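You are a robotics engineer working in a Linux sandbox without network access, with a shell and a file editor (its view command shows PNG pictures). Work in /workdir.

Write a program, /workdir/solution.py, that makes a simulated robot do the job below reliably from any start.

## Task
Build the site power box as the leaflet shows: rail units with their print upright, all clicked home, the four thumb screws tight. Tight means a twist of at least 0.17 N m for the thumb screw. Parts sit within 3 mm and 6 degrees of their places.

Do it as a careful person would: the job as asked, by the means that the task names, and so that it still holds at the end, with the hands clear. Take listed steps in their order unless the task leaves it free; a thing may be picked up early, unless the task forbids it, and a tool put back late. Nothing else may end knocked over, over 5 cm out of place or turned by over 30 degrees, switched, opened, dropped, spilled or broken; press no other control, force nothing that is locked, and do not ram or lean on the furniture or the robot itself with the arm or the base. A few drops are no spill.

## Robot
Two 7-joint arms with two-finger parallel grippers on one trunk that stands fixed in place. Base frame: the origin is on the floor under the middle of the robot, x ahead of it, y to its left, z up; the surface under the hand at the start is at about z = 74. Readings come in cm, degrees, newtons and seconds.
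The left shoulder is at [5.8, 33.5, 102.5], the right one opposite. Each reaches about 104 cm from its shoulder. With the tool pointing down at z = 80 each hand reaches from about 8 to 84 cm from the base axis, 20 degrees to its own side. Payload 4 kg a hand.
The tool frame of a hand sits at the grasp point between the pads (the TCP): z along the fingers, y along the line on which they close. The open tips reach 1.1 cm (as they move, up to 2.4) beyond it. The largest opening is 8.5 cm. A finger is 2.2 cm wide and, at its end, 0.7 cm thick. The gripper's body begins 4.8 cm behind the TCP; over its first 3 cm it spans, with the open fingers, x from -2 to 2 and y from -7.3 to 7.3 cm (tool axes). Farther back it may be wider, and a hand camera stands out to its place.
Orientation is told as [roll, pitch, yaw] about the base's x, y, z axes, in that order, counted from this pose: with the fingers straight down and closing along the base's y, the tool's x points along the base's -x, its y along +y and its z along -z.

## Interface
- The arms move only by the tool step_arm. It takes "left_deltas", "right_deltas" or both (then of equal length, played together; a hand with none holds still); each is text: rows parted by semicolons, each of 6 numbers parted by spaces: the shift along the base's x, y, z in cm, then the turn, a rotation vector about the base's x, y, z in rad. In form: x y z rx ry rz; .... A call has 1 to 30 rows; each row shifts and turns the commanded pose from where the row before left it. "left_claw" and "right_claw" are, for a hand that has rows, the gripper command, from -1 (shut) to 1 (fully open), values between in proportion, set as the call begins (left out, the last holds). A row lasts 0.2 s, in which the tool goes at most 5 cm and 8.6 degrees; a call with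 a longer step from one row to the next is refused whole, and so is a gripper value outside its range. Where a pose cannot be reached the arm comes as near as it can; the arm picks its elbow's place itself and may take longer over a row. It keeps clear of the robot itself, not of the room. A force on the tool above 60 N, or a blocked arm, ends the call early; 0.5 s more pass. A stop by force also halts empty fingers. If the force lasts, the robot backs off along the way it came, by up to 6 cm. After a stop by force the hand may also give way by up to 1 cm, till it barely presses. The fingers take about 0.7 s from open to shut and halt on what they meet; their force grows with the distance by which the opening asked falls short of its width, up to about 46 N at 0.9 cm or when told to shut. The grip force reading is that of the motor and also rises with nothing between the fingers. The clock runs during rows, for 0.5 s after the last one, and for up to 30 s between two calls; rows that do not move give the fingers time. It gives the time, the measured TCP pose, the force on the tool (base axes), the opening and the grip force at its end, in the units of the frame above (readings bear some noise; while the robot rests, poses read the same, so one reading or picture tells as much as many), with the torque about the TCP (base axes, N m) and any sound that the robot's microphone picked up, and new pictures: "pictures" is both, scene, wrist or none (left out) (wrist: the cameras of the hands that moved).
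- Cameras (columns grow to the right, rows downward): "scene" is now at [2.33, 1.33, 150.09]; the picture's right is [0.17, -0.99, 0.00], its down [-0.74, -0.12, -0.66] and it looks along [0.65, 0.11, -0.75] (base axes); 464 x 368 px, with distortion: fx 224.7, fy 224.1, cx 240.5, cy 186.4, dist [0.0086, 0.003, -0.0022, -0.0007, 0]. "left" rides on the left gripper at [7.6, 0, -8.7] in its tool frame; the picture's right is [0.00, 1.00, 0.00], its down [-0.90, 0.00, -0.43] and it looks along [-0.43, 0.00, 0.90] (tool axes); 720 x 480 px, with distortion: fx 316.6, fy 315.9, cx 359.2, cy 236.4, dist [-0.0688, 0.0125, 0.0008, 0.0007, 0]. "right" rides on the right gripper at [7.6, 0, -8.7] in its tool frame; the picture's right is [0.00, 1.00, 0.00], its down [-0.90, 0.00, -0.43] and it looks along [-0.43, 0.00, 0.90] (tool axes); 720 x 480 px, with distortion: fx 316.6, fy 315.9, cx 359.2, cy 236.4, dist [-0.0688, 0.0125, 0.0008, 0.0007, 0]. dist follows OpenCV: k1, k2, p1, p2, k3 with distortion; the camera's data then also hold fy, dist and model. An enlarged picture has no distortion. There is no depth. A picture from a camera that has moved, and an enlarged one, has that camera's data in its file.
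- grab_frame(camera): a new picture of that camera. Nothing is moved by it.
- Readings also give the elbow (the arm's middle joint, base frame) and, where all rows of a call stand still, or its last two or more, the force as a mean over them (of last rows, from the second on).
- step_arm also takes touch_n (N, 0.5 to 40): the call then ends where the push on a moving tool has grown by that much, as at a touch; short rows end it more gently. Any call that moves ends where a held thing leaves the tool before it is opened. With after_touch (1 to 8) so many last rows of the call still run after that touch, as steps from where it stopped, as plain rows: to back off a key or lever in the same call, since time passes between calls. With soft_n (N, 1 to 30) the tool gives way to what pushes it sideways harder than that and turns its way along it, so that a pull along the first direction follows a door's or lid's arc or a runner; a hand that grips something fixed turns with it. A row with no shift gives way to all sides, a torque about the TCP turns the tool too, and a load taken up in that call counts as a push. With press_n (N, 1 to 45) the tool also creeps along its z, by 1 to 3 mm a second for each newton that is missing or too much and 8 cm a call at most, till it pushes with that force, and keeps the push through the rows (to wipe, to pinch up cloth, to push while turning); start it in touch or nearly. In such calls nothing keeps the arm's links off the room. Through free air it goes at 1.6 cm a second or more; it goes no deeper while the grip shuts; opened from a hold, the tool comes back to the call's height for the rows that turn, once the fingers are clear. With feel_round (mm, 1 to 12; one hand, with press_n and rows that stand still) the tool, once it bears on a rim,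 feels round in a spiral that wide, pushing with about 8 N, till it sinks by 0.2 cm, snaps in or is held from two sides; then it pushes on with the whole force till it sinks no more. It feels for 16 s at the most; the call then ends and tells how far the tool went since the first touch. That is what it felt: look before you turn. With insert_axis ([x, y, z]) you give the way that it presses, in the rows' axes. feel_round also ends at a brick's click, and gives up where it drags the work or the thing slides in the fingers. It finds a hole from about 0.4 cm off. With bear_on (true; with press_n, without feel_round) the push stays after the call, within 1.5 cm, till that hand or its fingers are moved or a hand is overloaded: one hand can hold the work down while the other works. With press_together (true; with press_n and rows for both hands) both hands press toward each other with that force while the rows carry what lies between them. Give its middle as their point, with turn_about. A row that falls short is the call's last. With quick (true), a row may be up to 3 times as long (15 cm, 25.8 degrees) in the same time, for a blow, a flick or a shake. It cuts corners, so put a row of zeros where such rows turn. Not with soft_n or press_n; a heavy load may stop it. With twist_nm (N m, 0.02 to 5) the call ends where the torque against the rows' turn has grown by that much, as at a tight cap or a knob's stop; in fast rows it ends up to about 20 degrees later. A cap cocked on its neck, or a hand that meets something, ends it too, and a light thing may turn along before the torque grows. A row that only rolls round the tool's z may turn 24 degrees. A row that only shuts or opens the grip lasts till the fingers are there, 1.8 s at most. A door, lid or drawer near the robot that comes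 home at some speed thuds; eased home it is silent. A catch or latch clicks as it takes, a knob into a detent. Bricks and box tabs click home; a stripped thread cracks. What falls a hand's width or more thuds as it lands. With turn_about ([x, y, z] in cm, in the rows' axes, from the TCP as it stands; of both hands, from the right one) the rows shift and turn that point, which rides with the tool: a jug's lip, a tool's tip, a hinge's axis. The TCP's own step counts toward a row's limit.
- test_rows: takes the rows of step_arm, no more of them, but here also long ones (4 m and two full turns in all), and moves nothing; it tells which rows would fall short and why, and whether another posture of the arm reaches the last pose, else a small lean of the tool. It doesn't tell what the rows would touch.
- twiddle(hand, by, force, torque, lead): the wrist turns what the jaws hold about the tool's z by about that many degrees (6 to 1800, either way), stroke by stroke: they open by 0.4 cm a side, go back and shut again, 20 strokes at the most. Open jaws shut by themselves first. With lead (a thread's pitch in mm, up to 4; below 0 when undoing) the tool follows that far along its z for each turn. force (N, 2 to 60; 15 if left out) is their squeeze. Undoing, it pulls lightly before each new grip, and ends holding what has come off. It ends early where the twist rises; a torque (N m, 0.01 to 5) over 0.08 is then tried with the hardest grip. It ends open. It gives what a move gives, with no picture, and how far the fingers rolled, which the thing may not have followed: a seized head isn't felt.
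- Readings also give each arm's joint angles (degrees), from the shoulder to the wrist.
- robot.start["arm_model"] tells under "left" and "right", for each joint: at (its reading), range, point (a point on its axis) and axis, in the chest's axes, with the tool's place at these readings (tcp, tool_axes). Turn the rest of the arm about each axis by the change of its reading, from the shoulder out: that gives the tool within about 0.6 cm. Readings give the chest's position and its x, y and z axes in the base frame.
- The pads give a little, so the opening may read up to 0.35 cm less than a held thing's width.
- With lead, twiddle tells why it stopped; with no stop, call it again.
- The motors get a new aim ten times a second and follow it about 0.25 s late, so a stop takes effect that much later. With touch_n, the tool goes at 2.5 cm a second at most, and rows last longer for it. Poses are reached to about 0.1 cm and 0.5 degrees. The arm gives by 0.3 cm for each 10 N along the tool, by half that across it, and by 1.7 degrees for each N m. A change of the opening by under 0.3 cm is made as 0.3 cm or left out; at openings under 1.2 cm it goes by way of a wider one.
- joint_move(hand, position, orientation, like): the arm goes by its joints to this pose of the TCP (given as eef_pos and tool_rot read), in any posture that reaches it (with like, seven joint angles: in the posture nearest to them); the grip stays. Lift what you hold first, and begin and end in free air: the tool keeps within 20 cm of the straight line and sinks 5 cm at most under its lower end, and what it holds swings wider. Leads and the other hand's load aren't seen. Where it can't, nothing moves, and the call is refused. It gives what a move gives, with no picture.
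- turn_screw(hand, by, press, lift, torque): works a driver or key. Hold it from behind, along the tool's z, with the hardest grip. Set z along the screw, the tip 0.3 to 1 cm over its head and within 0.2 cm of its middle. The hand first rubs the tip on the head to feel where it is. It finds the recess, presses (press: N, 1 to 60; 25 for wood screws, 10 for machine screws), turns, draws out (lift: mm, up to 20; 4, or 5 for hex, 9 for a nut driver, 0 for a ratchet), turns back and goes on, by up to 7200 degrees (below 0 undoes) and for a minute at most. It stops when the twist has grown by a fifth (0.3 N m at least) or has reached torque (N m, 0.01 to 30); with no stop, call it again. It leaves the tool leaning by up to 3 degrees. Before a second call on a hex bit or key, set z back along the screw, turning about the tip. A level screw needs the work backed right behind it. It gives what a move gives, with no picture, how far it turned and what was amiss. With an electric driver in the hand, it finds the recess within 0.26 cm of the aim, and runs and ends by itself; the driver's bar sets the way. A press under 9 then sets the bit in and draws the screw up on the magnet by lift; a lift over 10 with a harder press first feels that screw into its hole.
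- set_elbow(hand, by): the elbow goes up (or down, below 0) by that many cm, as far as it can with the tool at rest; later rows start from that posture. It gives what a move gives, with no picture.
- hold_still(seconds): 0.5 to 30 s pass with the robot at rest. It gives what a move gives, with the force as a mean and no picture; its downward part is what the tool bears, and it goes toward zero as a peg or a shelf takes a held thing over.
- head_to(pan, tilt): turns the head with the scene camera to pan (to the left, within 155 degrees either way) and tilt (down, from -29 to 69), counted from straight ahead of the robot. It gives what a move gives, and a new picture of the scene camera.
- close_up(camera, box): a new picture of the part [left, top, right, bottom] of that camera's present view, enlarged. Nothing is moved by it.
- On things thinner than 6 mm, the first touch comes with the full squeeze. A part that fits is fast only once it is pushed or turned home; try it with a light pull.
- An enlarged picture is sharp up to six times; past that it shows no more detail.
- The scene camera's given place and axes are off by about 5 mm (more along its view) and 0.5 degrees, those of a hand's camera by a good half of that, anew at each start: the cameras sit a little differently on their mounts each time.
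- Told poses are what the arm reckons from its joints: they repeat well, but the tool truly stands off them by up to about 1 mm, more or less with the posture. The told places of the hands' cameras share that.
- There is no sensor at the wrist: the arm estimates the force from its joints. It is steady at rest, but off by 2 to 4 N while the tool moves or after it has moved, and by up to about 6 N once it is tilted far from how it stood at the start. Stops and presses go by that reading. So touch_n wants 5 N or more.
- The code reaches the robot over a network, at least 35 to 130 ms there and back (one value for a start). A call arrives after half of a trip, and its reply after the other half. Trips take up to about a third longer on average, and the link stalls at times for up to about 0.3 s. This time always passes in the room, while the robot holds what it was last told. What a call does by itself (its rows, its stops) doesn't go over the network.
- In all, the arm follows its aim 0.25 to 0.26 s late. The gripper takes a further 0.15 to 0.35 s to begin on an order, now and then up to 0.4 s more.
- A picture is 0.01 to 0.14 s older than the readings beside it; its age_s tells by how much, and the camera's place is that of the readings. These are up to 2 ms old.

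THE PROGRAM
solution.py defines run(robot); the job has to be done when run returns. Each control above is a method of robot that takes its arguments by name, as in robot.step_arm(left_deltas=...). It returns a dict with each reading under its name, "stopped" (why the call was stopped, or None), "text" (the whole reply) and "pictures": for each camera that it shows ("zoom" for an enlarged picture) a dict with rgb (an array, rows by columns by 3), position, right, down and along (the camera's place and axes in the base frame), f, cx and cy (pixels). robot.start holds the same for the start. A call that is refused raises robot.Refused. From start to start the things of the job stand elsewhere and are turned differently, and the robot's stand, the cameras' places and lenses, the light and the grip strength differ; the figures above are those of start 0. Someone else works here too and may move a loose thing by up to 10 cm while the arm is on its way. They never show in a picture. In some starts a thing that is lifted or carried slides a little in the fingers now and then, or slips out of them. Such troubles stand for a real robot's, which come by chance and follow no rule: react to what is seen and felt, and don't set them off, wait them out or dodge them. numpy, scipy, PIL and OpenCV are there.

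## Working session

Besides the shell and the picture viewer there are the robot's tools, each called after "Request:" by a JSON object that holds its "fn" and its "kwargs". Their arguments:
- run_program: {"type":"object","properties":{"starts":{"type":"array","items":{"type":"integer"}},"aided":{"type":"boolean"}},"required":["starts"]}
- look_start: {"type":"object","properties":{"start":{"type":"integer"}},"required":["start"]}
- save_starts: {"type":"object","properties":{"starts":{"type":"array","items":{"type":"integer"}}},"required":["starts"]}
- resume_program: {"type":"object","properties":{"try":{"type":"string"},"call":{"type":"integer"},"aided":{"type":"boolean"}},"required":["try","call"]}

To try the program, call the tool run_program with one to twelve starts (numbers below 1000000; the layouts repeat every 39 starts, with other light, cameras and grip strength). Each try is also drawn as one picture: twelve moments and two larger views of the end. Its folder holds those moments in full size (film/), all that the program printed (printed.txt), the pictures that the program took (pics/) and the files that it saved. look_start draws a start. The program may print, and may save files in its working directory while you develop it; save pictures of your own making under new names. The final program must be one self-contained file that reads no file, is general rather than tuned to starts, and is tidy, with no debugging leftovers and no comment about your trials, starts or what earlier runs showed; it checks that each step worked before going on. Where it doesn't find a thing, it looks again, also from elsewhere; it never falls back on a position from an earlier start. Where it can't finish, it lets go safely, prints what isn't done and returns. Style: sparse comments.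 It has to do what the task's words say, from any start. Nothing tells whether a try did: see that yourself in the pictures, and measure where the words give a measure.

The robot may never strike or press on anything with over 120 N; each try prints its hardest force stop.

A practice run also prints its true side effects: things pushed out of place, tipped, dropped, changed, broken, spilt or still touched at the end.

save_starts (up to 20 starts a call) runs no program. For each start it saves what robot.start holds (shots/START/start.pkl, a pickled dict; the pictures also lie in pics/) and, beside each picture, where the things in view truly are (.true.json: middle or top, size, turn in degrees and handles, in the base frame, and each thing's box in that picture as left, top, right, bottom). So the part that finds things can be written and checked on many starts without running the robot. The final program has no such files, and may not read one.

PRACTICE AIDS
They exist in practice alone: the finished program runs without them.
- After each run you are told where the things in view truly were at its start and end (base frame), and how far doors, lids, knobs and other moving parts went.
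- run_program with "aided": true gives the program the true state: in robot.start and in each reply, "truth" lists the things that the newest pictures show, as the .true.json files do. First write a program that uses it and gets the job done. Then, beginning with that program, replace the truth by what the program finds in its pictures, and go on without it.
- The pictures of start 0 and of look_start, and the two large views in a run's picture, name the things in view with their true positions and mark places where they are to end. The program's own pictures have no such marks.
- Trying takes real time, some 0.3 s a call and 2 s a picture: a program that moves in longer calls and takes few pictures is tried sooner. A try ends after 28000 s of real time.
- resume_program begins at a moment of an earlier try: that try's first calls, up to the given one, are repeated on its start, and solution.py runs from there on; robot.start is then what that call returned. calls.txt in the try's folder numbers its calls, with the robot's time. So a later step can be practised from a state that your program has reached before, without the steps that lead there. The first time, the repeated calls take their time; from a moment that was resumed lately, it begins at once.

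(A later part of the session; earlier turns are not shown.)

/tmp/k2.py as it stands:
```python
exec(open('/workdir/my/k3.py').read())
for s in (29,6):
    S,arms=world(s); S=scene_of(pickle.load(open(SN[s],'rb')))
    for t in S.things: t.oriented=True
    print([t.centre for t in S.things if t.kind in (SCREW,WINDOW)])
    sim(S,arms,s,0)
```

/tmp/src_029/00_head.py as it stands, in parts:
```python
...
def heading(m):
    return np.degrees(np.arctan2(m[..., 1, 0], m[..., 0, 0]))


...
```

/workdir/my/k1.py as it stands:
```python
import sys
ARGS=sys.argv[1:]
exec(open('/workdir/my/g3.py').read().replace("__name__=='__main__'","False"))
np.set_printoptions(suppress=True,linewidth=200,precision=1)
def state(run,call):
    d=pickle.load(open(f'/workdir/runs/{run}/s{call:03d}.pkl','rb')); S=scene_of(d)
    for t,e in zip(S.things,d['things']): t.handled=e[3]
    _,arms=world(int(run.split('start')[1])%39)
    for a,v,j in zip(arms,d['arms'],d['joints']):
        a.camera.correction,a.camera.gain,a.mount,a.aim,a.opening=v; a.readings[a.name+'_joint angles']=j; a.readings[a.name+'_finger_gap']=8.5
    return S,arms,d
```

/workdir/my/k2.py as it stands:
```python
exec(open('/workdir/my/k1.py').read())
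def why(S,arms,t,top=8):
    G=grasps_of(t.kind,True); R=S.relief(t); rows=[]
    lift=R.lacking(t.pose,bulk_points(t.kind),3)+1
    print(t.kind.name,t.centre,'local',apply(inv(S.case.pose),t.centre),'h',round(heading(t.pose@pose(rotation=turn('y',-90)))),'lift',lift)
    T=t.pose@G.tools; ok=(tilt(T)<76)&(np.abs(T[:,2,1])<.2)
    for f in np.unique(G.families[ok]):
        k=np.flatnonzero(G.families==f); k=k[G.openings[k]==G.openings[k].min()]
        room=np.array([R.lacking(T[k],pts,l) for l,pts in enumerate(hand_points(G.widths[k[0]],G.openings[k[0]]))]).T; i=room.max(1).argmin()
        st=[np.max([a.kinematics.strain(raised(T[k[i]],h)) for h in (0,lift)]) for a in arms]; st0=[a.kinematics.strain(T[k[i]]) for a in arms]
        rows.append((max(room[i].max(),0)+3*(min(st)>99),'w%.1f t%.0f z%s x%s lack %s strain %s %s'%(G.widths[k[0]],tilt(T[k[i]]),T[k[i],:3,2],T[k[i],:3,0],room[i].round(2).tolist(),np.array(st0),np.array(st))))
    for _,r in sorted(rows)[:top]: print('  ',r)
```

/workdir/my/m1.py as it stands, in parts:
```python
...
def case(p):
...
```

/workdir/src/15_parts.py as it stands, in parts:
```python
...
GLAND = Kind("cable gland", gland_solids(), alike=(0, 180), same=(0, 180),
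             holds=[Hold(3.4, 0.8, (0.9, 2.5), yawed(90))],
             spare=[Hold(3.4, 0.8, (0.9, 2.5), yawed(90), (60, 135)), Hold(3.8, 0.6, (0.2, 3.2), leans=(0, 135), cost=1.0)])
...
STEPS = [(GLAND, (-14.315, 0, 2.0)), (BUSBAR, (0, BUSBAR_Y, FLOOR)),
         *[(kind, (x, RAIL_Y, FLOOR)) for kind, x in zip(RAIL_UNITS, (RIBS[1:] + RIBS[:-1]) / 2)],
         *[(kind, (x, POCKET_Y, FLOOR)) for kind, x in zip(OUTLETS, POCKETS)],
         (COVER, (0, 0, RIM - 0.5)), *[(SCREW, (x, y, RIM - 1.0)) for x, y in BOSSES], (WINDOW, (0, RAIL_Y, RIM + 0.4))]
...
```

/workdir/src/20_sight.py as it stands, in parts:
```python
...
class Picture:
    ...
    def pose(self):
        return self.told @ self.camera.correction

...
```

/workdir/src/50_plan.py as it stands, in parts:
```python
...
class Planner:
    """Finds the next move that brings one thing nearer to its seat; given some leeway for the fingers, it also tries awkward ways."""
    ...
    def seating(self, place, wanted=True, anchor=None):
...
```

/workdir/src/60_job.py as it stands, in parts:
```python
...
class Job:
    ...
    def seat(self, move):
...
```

Request:
{"fn": "run_program", "kwargs": {"starts": [235,236,237,239,241,242,244,245], "aided": true}}

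```text
start 235: the program ran to its end; ended at 283 s after 122 calls; force stops 0; side effects: none; picture: runs/030_start235/film.png
truly, at the start (base frame, cm): power box case middle [58.5, 6.5, 76.7], turned -93.0 degrees; copper busbar middle [40.0, 5.0, 75.4], turned -90.0 degrees; cable gland middle [40.6, 16.8, 75.7], turned -126.0 degrees; power box cover middle [70.5, 50.6, 76.2], turned -100.0 degrees; main switch middle [75.3, -7.9, 75.8], turned -178.0 degrees; earth leakage trip middle [76.8, -19.6, 75.8], turned 16.0 degrees; surge arrester middle [68.3, -31.3, 74.9], turned -124.0 degrees; supply lamp middle [53.9, -34.4, 74.9], turned 83.0 degrees; circuit breaker middle [35.3, -8.0, 74.9], turned -179.0 degrees; circuit breaker middle [82.4, -34.8, 74.9], turned 133.0 degrees; circuit breaker middle [49.0, -48.5, 74.9], turned 111.0 degrees; neutral block middle [59.1, -14.7, 74.9], turned -84.0 degrees; earth block middle [68.4, -44.8, 74.9], turned 125.0 degrees; yellow site outlet middle [45.7, -14.1, 76.6], turned 176.0 degrees; blue site outlet middle [47.2, -22.4, 77.9], turned -83.0 degrees; blue site outlet middle [56.2, -23.9, 76.6], turned 135.0 degrees
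truly, at the end (base frame, cm): power box case middle [58.5, 6.5, 76.7], turned -93.0 degrees; copper busbar middle [40.0, 5.0, 75.4], turned -90.0 degrees; cable gland middle [56.6, 18.4, 76.5], turned -37.0 degrees; power box cover middle [70.5, 50.6, 76.2], turned -100.0 degrees; main switch middle [75.3, -7.9, 75.8], turned -178.0 degrees; earth leakage trip middle [76.8, -19.6, 75.8], turned 16.0 degrees; surge arrester middle [68.3, -31.3, 74.9], turned -124.0 degrees; supply lamp middle [53.9, -34.4, 74.9], turned 83.0 degrees; circuit breaker middle [35.3, -8.0, 74.9], turned -179.0 degrees; circuit breaker middle [82.4, -34.8, 74.9], turned 133.0 degrees; circuit breaker middle [49.0, -48.5, 74.9], turned 111.0 degrees; neutral block middle [59.1, -14.7, 74.9], turned -84.0 degrees; earth block middle [68.4, -44.8, 74.9], turned 125.0 degrees; yellow site outlet middle [45.7, -14.1, 76.6], turned 176.0 degrees; blue site outlet middle [47.2, -22.4, 77.9], turned -83.0 degrees; blue site outlet middle [56.2, -23.9, 76.6], turned 135.0 degrees
Stopped, as no way to take the cable gland.
Not done: cable gland not fitted, busbar not fitted, main switch not fitted, earth leakage trip not fitted, surge arrester not fitted, supply lamp not fitted, circuit breaker not fitted, circuit breaker not fitted, circuit breaker not fitted, neutral block not fitted, earth block not fitted, yellow outlet not fitted, blue outlet not fitted, blue outlet not fitted, cover not fitted, thumb screw not tight, thumb screw not tight, thumb screw not tight, thumb screw not tight, window not fitted
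calls 119 cpu 134 real 525
calls 122 cpu 135 real 531

start 236: the program ran to its end; ended at 1341 s after 662 calls; force stops 0; side effects: none; picture: runs/030_start236/film.png
truly, at the start (base frame, cm): power box case middle [55.9, -3.2, 76.7], turned -89.0 degrees; copper busbar middle [33.4, -30.3, 75.4], turned 92.0 degrees; cable gland middle [33.4, 3.8, 75.7], turned 146.0 degrees; power box cover middle [65.1, 34.9, 76.2], turned -161.0 degrees; main switch middle [57.8, -53.6, 75.8], turned -80.0 degrees; earth leakage trip middle [73.9, -32.1, 75.8], turned -97.0 degrees; surge arrester middle [67.7, -39.3, 77.0], turned -103.0 degrees; supply lamp middle [69.6, -48.4, 74.9], turned -170.0 degrees; circuit breaker middle [37.3, -54.0, 74.9], turned -20.0 degrees; circuit breaker middle [61.0, -24.5, 74.9], turned 97.0 degrees; circuit breaker middle [52.4, -30.2, 74.9], turned 45.0 degrees; neutral block middle [55.2, -40.4, 77.0], turned -69.0 degrees; earth block middle [46.9, -50.6, 74.9], turned -176.0 degrees; yellow site outlet middle [41.5, -21.4, 76.6], turned -20.0 degrees; blue site outlet middle [35.0, -11.0, 76.6], turned -65.0 degrees; blue site outlet middle [39.9, -37.8, 76.6], turned -85.0 degrees
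truly, at the end (base frame, cm): power box case middle [55.9, -3.2, 76.7], turned -89.0 degrees; copper busbar middle [55.2, -3.2, 76.0], turned -89.0 degrees; cable gland middle [55.6, 11.1, 77.7], turned -89.0 degrees; power box cover middle [65.1, 34.9, 76.2], turned -161.0 degrees; main switch middle [59.9, 6.6, 78.0], turned -89.0 degrees; earth leakage trip middle [60.0, 2.6, 78.0], turned -89.0 degrees; surge arrester middle [60.1, -0.5, 77.6], turned -89.0 degrees; supply lamp middle [74.0, 0.5, 77.8], turned -93.0 degrees; circuit breaker middle [37.3, -54.0, 74.9], turned -20.0 degrees; circuit breaker middle [61.0, -24.5, 74.9], turned 97.0 degrees; circuit breaker middle [52.4, -30.2, 74.9], turned 45.0 degrees; neutral block middle [55.2, -40.4, 77.0], turned -69.0 degrees; earth block middle [46.9, -50.6, 74.9], turned -176.0 degrees; yellow site outlet middle [41.5, -21.4, 76.6], turned -20.0 degrees; blue site outlet middle [35.0, -11.0, 76.6], turned -65.0 degrees; blue site outlet middle [39.9, -37.8, 76.6], turned -85.0 degrees
Stopped, as the supply lamp is not to be seen.
Not done: supply lamp not fitted, circuit breaker not fitted, circuit breaker not fitted, circuit breaker not fitted, neutral block not fitted, earth block not fitted, yellow outlet not fitted, blue outlet not fitted, blue outlet not fitted, cover not fitted, thumb screw not tight, thumb screw not tight, thumb screw not tight, thumb screw not tight, window not fitted
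calls 659 cpu 356 real 1574
calls 662 cpu 356 real 1578

start 237: the program ran to its end; ended at 2304 s after 1103 calls; force stops 0; side effects: none; picture: runs/030_start237/film.png
truly, at the start (base frame, cm): power box case middle [62.7, 13.7, 76.7], turned -90.0 degrees; copper busbar middle [38.5, 6.7, 75.4], turned 61.0 degrees; cable gland middle [48.5, 24.1, 75.7], turned -86.0 degrees; power box cover middle [64.5, 50.0, 76.2], turned 83.0 degrees; main switch middle [66.6, -5.5, 77.4], turned -80.0 degrees; earth leakage trip middle [73.9, -35.0, 75.8], turned 54.0 degrees; surge arrester middle [70.9, -23.0, 74.9], turned -15.0 degrees; supply lamp middle [60.4, -31.6, 74.9], turned 147.0 degrees; circuit breaker middle [55.8, -6.5, 77.4], turned -98.0 degrees; circuit breaker middle [51.5, -43.5, 74.9], turned 104.0 degrees; circuit breaker middle [80.8, -36.1, 74.9], turned 7.0 degrees; neutral block middle [56.2, -14.9, 74.9], turned 21.0 degrees; earth block middle [49.7, -30.5, 74.9], turned 27.0 degrees; yellow site outlet middle [42.3, -7.8, 76.6], turned 74.0 degrees; blue site outlet middle [43.5, -17.9, 76.6], turned 147.0 degrees; blue site outlet middle [38.8, -33.8, 76.6], turned -63.0 degrees
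truly, at the end (base frame, cm): power box case middle [62.9, 13.7, 76.7], turned -89.0 degrees; copper busbar middle [62.2, 13.6, 76.0], turned 91.0 degrees; cable gland middle [62.8, 28.0, 77.7], turned 91.0 degrees; power box cover middle [62.9, 13.7, 81.0], turned -90.0 degrees; main switch middle [67.0, 23.4, 78.0], turned -90.0 degrees; earth leakage trip middle [67.0, 19.4, 78.0], turned -89.0 degrees; surge arrester middle [67.1, 16.3, 77.6], turned -90.0 degrees; supply lamp middle [67.1, 14.1, 77.6], turned -89.0 degrees; circuit breaker middle [67.1, 11.9, 78.0], turned -89.0 degrees; circuit breaker middle [67.1, 9.7, 78.0], turned -89.0 degrees; circuit breaker middle [67.1, 7.5, 78.0], turned -90.0 degrees; neutral block middle [67.2, 5.3, 77.6], turned -90.0 degrees; earth block middle [67.2, 3.1, 77.6], turned -90.0 degrees; yellow site outlet middle [57.4, 21.2, 78.5], turned -90.0 degrees; blue site outlet middle [57.5, 13.6, 78.5], turned -90.0 degrees; blue site outlet middle [57.6, 6.0, 78.5], turned -90.0 degrees
The power box is built.
calls 1100 cpu 358 real 2983
calls 1103 cpu 359 real 2989

start 239: the program ran to its end; ended at 2517 s after 1089 calls; force stops 0; side effects: none; picture: runs/030_start239/film.png
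truly, at the start (base frame, cm): power box case middle [65.0, 10.0, 76.7], turned -90.0 degrees; copper busbar middle [47.9, 18.5, 75.4], turned 50.0 degrees; cable gland middle [52.7, 33.4, 75.7], turned 149.0 degrees; power box cover middle [73.7, 51.6, 76.2], turned -167.0 degrees; main switch middle [80.5, -41.0, 75.8], turned -122.0 degrees; earth leakage trip middle [69.2, -19.4, 75.8], turned 66.0 degrees; surge arrester middle [83.2, -22.1, 74.9], turned 64.0 degrees; supply lamp middle [72.6, -31.2, 77.0], turned -105.0 degrees; circuit breaker middle [63.9, -8.6, 77.4], turned -107.0 degrees; circuit breaker middle [61.4, -38.7, 74.9], turned -123.0 degrees; circuit breaker middle [80.6, -10.5, 74.9], turned -21.0 degrees; neutral block middle [57.8, -15.5, 74.9], turned -100.0 degrees; earth block middle [58.2, -24.1, 74.9], turned 101.0 degrees; yellow site outlet middle [46.1, -11.3, 76.6], turned -41.0 degrees; blue site outlet middle [46.7, -41.2, 76.6], turned 44.0 degrees; blue site outlet middle [46.2, -27.6, 76.6], turned -143.0 degrees
truly, at the end (base frame, cm): power box case middle [65.0, 10.1, 76.7], turned -90.0 degrees; copper busbar middle [64.3, 10.1, 76.0], turned 90.0 degrees; cable gland middle [65.0, 24.4, 77.7], turned 90.0 degrees; power box cover middle [65.0, 10.1, 81.0], turned -90.0 degrees; main switch middle [69.2, 19.8, 78.0], turned -90.0 degrees; earth leakage trip middle [69.2, 15.8, 78.0], turned -90.0 degrees; surge arrester middle [69.2, 12.7, 77.6], turned -90.0 degrees; supply lamp middle [69.2, 10.5, 77.6], turned -90.0 degrees; circuit breaker middle [69.2, 8.3, 78.0], turned -90.0 degrees; circuit breaker middle [69.2, 6.1, 78.0], turned -90.0 degrees; circuit breaker middle [69.2, 3.9, 78.0], turned -90.0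 degrees; neutral block middle [69.3, 1.7, 77.6], turned -90.0 degrees; earth block middle [69.3, -0.5, 77.6], turned -90.0 degrees; yellow site outlet middle [59.6, 17.6, 78.5], turned -90.0 degrees; blue site outlet middle [59.7, 2.4, 78.5], turned -90.0 degrees; blue site outlet middle [59.6, 10.0, 78.5], turned -90.0 degrees
Stopped, as the fingers met something at the window.
Not done: window not fitted
calls 1086 cpu 517 real 3196
calls 1089 cpu 517 real 3201

start 241: the program ran to its end; ended at 1978 s after 905 calls; force stops 0; side effects: none; picture: runs/030_start241/film.png
truly, at the start (base frame, cm): power box case middle [56.7, -3.0, 76.7], turned -85.0 degrees; copper busbar middle [34.6, -5.6, 75.4], turned -89.0 degrees; cable gland middle [33.0, 13.9, 75.7], turned 178.0 degrees; power box cover middle [58.7, 31.0, 76.2], turned 3.0 degrees; main switch middle [65.3, -24.3, 75.8], turned 64.0 degrees; earth leakage trip middle [49.5, -37.1, 75.8], turned 64.0 degrees; surge arrester middle [66.3, -54.1, 74.9], turned -112.0 degrees; supply lamp middle [59.4, -33.8, 74.9], turned -162.0 degrees; circuit breaker middle [50.7, -26.2, 77.4], turned -84.0 degrees; circuit breaker middle [68.4, -33.5, 74.9], turned -88.0 degrees; circuit breaker middle [36.1, -41.2, 74.9], turned 160.0 degrees; neutral block middle [65.3, -43.0, 74.9], turned 95.0 degrees; earth block middle [41.0, -25.2, 74.9], turned -180.0 degrees; yellow site outlet middle [32.8, -22.9, 76.6], turned -103.0 degrees; blue site outlet middle [36.0, -52.9, 76.6], turned -92.0 degrees; blue site outlet middle [46.3, -56.8, 76.6], turned -73.0 degrees
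truly, at the end (base frame, cm): power box case middle [56.7, -3.0, 76.7], turned -86.0 degrees; copper busbar middle [56.0, -3.0, 76.0], turned -86.0 degrees; cable gland middle [55.6, 11.3, 77.7], turned 94.0 degrees; power box cover middle [58.7, 31.0, 76.2], turned 3.0 degrees; main switch middle [60.1, 7.0, 78.0], turned -86.0 degrees; earth leakage trip middle [60.4, 3.0, 78.0], turned -86.0 degrees; surge arrester middle [60.7, -0.1, 77.6], turned -85.0 degrees; supply lamp middle [60.9, -2.3, 77.6], turned -86.0 degrees; circuit breaker middle [61.0, -4.5, 78.0], turned -86.0 degrees; circuit breaker middle [45.9, 14.8, 74.9], turned -70.0 degrees; circuit breaker middle [61.2, -6.7, 78.0], turned -86.0 degrees; neutral block middle [65.3, -43.0, 74.9], turned 95.0 degrees; earth block middle [40.8, -25.2, 74.9], turned -178.0 degrees; yellow site outlet middle [32.8, -22.9, 76.6], turned -103.0 degrees; blue site outlet middle [36.0, -52.9, 76.6], turned -92.0 degrees; blue site outlet middle [46.3, -56.8, 76.6], turned -73.0 degrees
Stopped, as injected drop 625.
Not done: circuit breaker not fitted, neutral block not fitted, earth block not fitted, yellow outlet not fitted, blue outlet not fitted, blue outlet not fitted, cover not fitted, thumb screw not tight, thumb screw not tight, thumb screw not tight, thumb screw not tight, window not fitted
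calls 902 cpu 468 real 2102
calls 905 cpu 469 real 2107

start 242: the program ran to its end; ended at 3512 s after 1673 calls; force stops 0; side effects: none; picture: runs/030_start242/film.png
truly, at the start (base frame, cm): power box case middle [54.3, 15.2, 76.7], turned -90.0 degrees; copper busbar middle [37.3, 6.5, 75.4], turned 94.0 degrees; cable gland middle [35.9, 36.7, 75.7], turned 95.0 degrees; power box cover middle [68.8, 58.4, 76.2], turned 143.0 degrees; main switch middle [69.0, 22.6, 75.8], turned -142.0 degrees; earth leakage trip middle [74.8, -18.1, 75.8], turned 20.0 degrees; surge arrester middle [66.7, -6.4, 74.9], turned -36.0 degrees; supply lamp middle [57.0, -27.3, 74.9], turned -172.0 degrees; circuit breaker middle [42.4, -19.7, 74.9], turned 117.0 degrees; circuit breaker middle [42.0, -12.5, 74.9], turned 95.0 degrees; circuit breaker middle [54.4, -12.5, 74.9], turned 174.0 degrees; neutral block middle [74.5, -29.5, 74.9], turned -163.0 degrees; earth block middle [46.6, -27.7, 74.9], turned 82.0 degrees; yellow site outlet middle [44.7, -4.4, 76.6], turned -10.0 degrees; blue site outlet middle [46.6, -36.6, 76.6], turned 0.0 degrees; blue site outlet middle [36.5, -30.5, 76.6], turned -23.0 degrees
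truly, at the end (base frame, cm): power box case middle [54.3, 15.4, 76.7], turned -90.0 degrees; copper busbar middle [53.6, 15.5, 76.0], turned -90.0 degrees; cable gland middle [54.3, 29.7, 77.7], turned 90.0 degrees; power box cover middle [54.3, 15.4, 81.0], turned -90.0 degrees; main switch middle [58.4, 25.1, 78.0], turned -89.0 degrees; earth leakage trip middle [58.5, 21.1, 78.0], turned -90.0 degrees; surge arrester middle [58.5, 18.0, 77.6], turned -90.0 degrees; supply lamp middle [58.5, 15.8, 77.6], turned -90.0 degrees; circuit breaker middle [58.5, 11.4, 78.0], turned -90.0 degrees; circuit breaker middle [58.5, 9.2, 78.0], turned -90.0 degrees; circuit breaker middle [58.5, 13.6, 78.0], turned -90.0 degrees; neutral block middle [58.5, 7.0, 77.6], turned -89.0 degrees; earth block middle [58.6, 4.8, 77.6], turned -90.0 degrees; yellow site outlet middle [48.9, 23.0, 78.5], turned -90.0 degrees; blue site outlet middle [48.9, 7.8, 78.5], turned -90.0 degrees; blue site outlet middle [48.9, 15.4, 78.5], turned -90.0 degrees
Stopped, as the window is not to be seen.
Not done: window not fitted
calls 1670 cpu 703 real 4096
calls 1673 cpu 703 real 4101

start 244: the program ran to its end; ended at 1137 s after 534 calls; force stops 0; side effects: none; picture: runs/030_start244/film.png
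truly, at the start (base frame, cm): power box case middle [60.1, 1.6, 76.7], turned 91.0 degrees; copper busbar middle [33.7, 0.7, 75.4], turned 104.0 degrees; cable gland middle [35.3, 43.7, 75.7], turned 8.0 degrees; power box cover middle [58.2, 41.7, 76.2], turned 87.0 degrees; main switch middle [35.8, -29.5, 75.8], turned 176.0 degrees; earth leakage trip middle [36.1, -19.5, 75.8], turned 86.0 degrees; surge arrester middle [71.0, -49.8, 74.9], turned 167.0 degrees; supply lamp middle [65.0, -35.8, 74.9], turned -171.0 degrees; circuit breaker middle [53.2, -16.7, 77.4], turned -85.0 degrees; circuit breaker middle [61.8, -26.7, 77.4], turned -61.0 degrees; circuit breaker middle [49.3, -55.2, 74.9], turned -12.0 degrees; neutral block middle [54.7, -36.1, 74.9], turned 13.0 degrees; earth block middle [73.9, -18.5, 74.9], turned -75.0 degrees; yellow site outlet middle [45.8, -31.8, 76.6], turned -78.0 degrees; blue site outlet middle [38.8, -45.9, 76.6], turned -4.0 degrees; blue site outlet middle [35.7, -38.7, 77.9], turned -92.0 degrees
truly, at the end (base frame, cm): power box case middle [60.1, 1.7, 76.7], turned 91.0 degrees; copper busbar middle [60.8, 1.7, 76.0], turned -89.0 degrees; cable gland middle [60.2, -12.7, 77.7], turned 91.0 degrees; power box cover middle [58.2, 41.7, 76.2], turned 87.0 degrees; main switch middle [56.0, -8.1, 78.0], turned 90.0 degrees; earth leakage trip middle [56.0, -4.1, 78.0], turned 91.0 degrees; surge arrester middle [56.0, -1.0, 77.6], turned 91.0 degrees; supply lamp middle [55.9, 1.2, 77.6], turned 91.0 degrees; circuit breaker middle [55.9, 3.4, 78.0], turned 91.0 degrees; circuit breaker middle [55.9, 5.6, 78.0], turned 91.0 degrees; circuit breaker middle [55.9, 7.8, 78.0], turned 90.0 degrees; neutral block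 middle [55.9, 10.0, 77.6], turned 91.0 degrees; earth block middle [95.2, -14.1, 74.9], turned 83.0 degrees; yellow site outlet middle [42.0, -31.5, 76.6], turned -111.0 degrees; blue site outlet middle [38.8, -45.9, 76.6], turned -4.0 degrees; blue site outlet middle [35.7, -38.7, 77.9], turned -92.0 degrees
Stopped, as no way to take the earth block.
Not done: earth block not fitted, yellow outlet not fitted, blue outlet not fitted, blue outlet not fitted, cover not fitted, thumb screw not tight, thumb screw not tight, thumb screw not tight, thumb screw not tight, window not fitted
calls 531 cpu 310 real 1369
calls 534 cpu 310 real 1375

start 245: the program ran to its end; ended at 179 s after 60 calls; force stops 0; side effects: none; picture: runs/030_start245/film.png
truly, at the start (base frame, cm): power box case middle [60.0, -5.0, 76.7], turned -90.0 degrees; copper busbar middle [38.1, -8.2, 75.4], turned -79.0 degrees; cable gland middle [34.3, 23.2, 75.7], turned 146.0 degrees; power box cover middle [65.2, 33.1, 76.2], turned -88.0 degrees; main switch middle [53.7, -45.8, 75.8], turned -58.0 degrees; earth leakage trip middle [67.0, -33.0, 77.4], turned -90.0 degrees; surge arrester middle [79.1, -33.9, 74.9], turned 71.0 degrees; supply lamp middle [50.1, -56.8, 74.9], turned 4.0 degrees; circuit breaker middle [61.0, -53.8, 74.9], turned 107.0 degrees; circuit breaker middle [63.6, -24.9, 74.9], turned -120.0 degrees; circuit breaker middle [60.9, -37.6, 74.9], turned 80.0 degrees; neutral block middle [73.6, -47.4, 74.9], turned -112.0 degrees; earth block middle [39.6, -27.9, 74.9], turned 8.0 degrees; yellow site outlet middle [50.3, -25.6, 76.6], turned 0.0 degrees; blue site outlet middle [49.3, -34.5, 76.6], turned -175.0 degrees; blue site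 outlet middle [41.1, -46.7, 76.6], turned -42.0 degrees
truly, at the end (base frame, cm): power box case middle [60.0, -5.0, 76.7], turned -90.0 degrees; copper busbar middle [38.1, -8.2, 75.4], turned -79.0 degrees; cable gland middle [34.3, 23.2, 75.7], turned 146.0 degrees; power box cover middle [65.2, 33.1, 76.2], turned -88.0 degrees; main switch middle [53.7, -45.8, 75.8], turned -58.0 degrees; earth leakage trip middle [67.0, -33.0, 77.4], turned -90.0 degrees; surge arrester middle [79.1, -33.9, 74.9], turned 71.0 degrees; supply lamp middle [50.1, -56.8, 74.9], turned 4.0 degrees; circuit breaker middle [61.0, -53.8, 74.9], turned 107.0 degrees; circuit breaker middle [63.6, -24.9, 74.9], turned -120.0 degrees; circuit breaker middle [60.9, -37.6, 74.9], turned 80.0 degrees; neutral block middle [73.6, -47.4, 74.9], turned -112.0 degrees; earth block middle [39.6, -27.9, 74.9], turned 8.0 degrees; yellow site outlet middle [50.3, -25.6, 76.6], turned 0.0 degrees; blue site outlet middle [49.3, -34.5, 76.6], turned -175.0 degrees; blue site outlet middle [41.1, -46.7, 76.6], turned -42.0 degrees
Stopped, as no way to take the cable gland.
Not done: cable gland not fitted, busbar not fitted, main switch not fitted, earth leakage trip not fitted, surge arrester not fitted, supply lamp not fitted, circuit breaker not fitted, circuit breaker not fitted, circuit breaker not fitted, neutral block not fitted, earth block not fitted, yellow outlet not fitted, blue outlet not fitted, blue outlet not fitted, cover not fitted, thumb screw not tight, thumb screw not tight, thumb screw not tight, thumb screw not tight, window not fitted
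calls 57 cpu 119 real 417
calls 60 cpu 119 real 421
```

```bash
cd /workdir
for s in 245 235; do python my/sum.py 030_start$s | cut -c1-900; done; grep SURVEY runs/030_start245/log.txt | cut -c1-900; cat > /tmp/c6.py <<'EOF'
exec(open('/workdir/my/k2.py').read())
import re
f=sorted(glob.glob('/workdir/runs/030_start245/s[0-9]*.pkl'))[0]; c=int(re.findall(r's(\d+)\.pkl',f)[0])
S,arms,d=state('030_start245',c)
t=next(t for t in S.things if t.kind is GLAND)
print(S.table,S.case.pose[:3,3],heading(S.case.pose))
for u in S.known:
    if np.linalg.norm(u.centre-t.centre)<25: print(u.kind.name,u.centre,heading(u.pose))
why(S,arms,t)
P=Planner(S,arms,t,pose(STEPS[0][1])); print(np.isfinite(P.taking).sum(1),[np.isfinite(P.seating(p)).sum(1) for p in P.seat@GLAND.same])
EOF
python /tmp/c6.py
```

```text
### 030_start245
 search@44 cable:0.59[79 -6 76]SURVEY lost [] !46 no way to take the cable gland !46 no way to take the cable gland !50 no way to take the cable gland !50 no way to take the cable gland !54 no way to take the cable gland
### 030_start235
SURVEY lost []
27 cable l w3.4 0/0S INJECT 1/7 cable [44. 18. 83.] !36 injected drop 36 lost@36 cable 0.90 hunt@43 cable 0.89/0.00 [45.3 18.9 75.7] z[-0.4 -0.   0.9]A e[ 0.1  0.  -0. ] 4s
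44 cable l w3.4 27/8AS INJECT 11/23 cable [53. 20. 86.] !54 injected drop 54 lost@54 cable 0.97 hunt@62 cable 0.00/0.00 - 8s J hunt@108 cable 0.85/0.00 [56.7 18.4 76.4] z[-0.8 -0.3  0.5]A e[ 0.1  0.  -0.1] 8s !107 no way to take the cable gland !107 no way to take the cable gland !111 no way to take the cable gland !111 no way to take the cable gland !115 no way to take the cable gland
SURVEY lost [] case 0.80o [60 -5 77]; leafle 0.71o [88  3 87]; screw  0.90o [46 -7 75]; cable  0.59o [79 -6 76]; busbar 0.87o [38 -8 75]; main s 0.83o [ 54 -46  76]; earth  0.83o [ 67 -33  77]; surge  0.93 [ 79 -34  75]; supply 0.94 [ 50 -57  75]; circui 0.79o [ 61 -54  75]; circui 0.77o [ 61 -38  75]; circui 0.74o [ 64 -25  75]; neutra 0.94 [ 74 -47  75]; earth  0.92 [ 40 -28  75]; yellow 0.86 [ 50 -26  77]; blue o 0.88 [ 41 -47  77]; blue o 0.85 [ 49 -35  77]; cover 0.85o [65 33 76]; thumb  0.82o [73 -1 75]; thumb  0.78o [49 -5 75]; thumb  0.76o [ 39 -20  75]; thumb  0.75o [40  6 75]; window 0.86o [46 28 75]
[69.5 -5.5] [60.  -5.1 74. ] -89.93731273375457
case [60.  -5.1 76.7] -89.93731273375457
leaflet [87.6  2.9 87.3] -93.8753615968336
cable gland [78.9 -6.  75.7] -10.539460014368705
circuit breaker [ 63.6 -24.9  74.9] -3.8424879233646174
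thumb screw [72.8 -1.3 75.1] 110.9146322729139
cable gland [78.9 -6.  75.7] local [ 1.  18.9  1.7] h -11 lift 13.535591125488281
   w3.8 t52 z[ 0.8 -0.1 -0.6] x[ 0.6 -0.1  0.8] lack [2.35, -1.85, 1.25] strain [2.5 1. ] [2.5 1. ]
   w3.8 t52 z[ 0.8 -0.1 -0.6] x[-0.6  0.1 -0.8] lack [2.35, -1.85, 1.4] strain [2.5 1. ] [2.5 1. ]
   w3.8 t45 z[ 0.7 -0.1 -0.7] x[ 0.7 -0.1  0.7] lack [2.56, -3.33, -0.1] strain [1.  0.4] [1.  0.4]
   w3.8 t45 z[ 0.7 -0.1 -0.7] x[-0.7  0.1 -0.7] lack [2.56, -3.33, 0.04] strain [1.  0.4] [1.  0.4]
   w3.8 t38 z[ 0.6 -0.1 -0.8] x[ 0.8 -0.1  0.6] lack [2.68, -2.58, -1.09] strain [0.1 0. ] [0.1 0. ]
   w3.8 t38 z[ 0.6 -0.1 -0.8] x[-0.8  0.1 -0.6] lack [2.68, -2.58, -0.97] strain [0.1 0. ] [0.1 0. ]
   w3.8 t23 z[ 0.4 -0.1 -0.9] x[ 0.9 -0.2  0.4] lack [2.71, -1.24, 0.25] strain [0.5 0. ] [2.6 0. ]
   w3.8 t23 z[ 0.4 -0.1 -0.9] x[-0.9  0.2 -0.4] lack [2.71, -1.24, -1.65] strain [0.5 0. ] [3.1 0. ]
[0 0] [array([592, 444]), array([592, 444])]
```

```bash
cd /workdir && wc -l src/*.py && ls
```

```text
   111 src/00_head.py
    53 src/05_col.py
   121 src/10_shape.py
   251 src/15_parts.py
   420 src/20_sight.py
   202 src/30_scene.py
   114 src/35_room.py
   268 src/40_arm.py
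   285 src/50_plan.py
   449 src/60_job.py
  2274 total
my
pics
runs
shots
solution.py
src
start0
```

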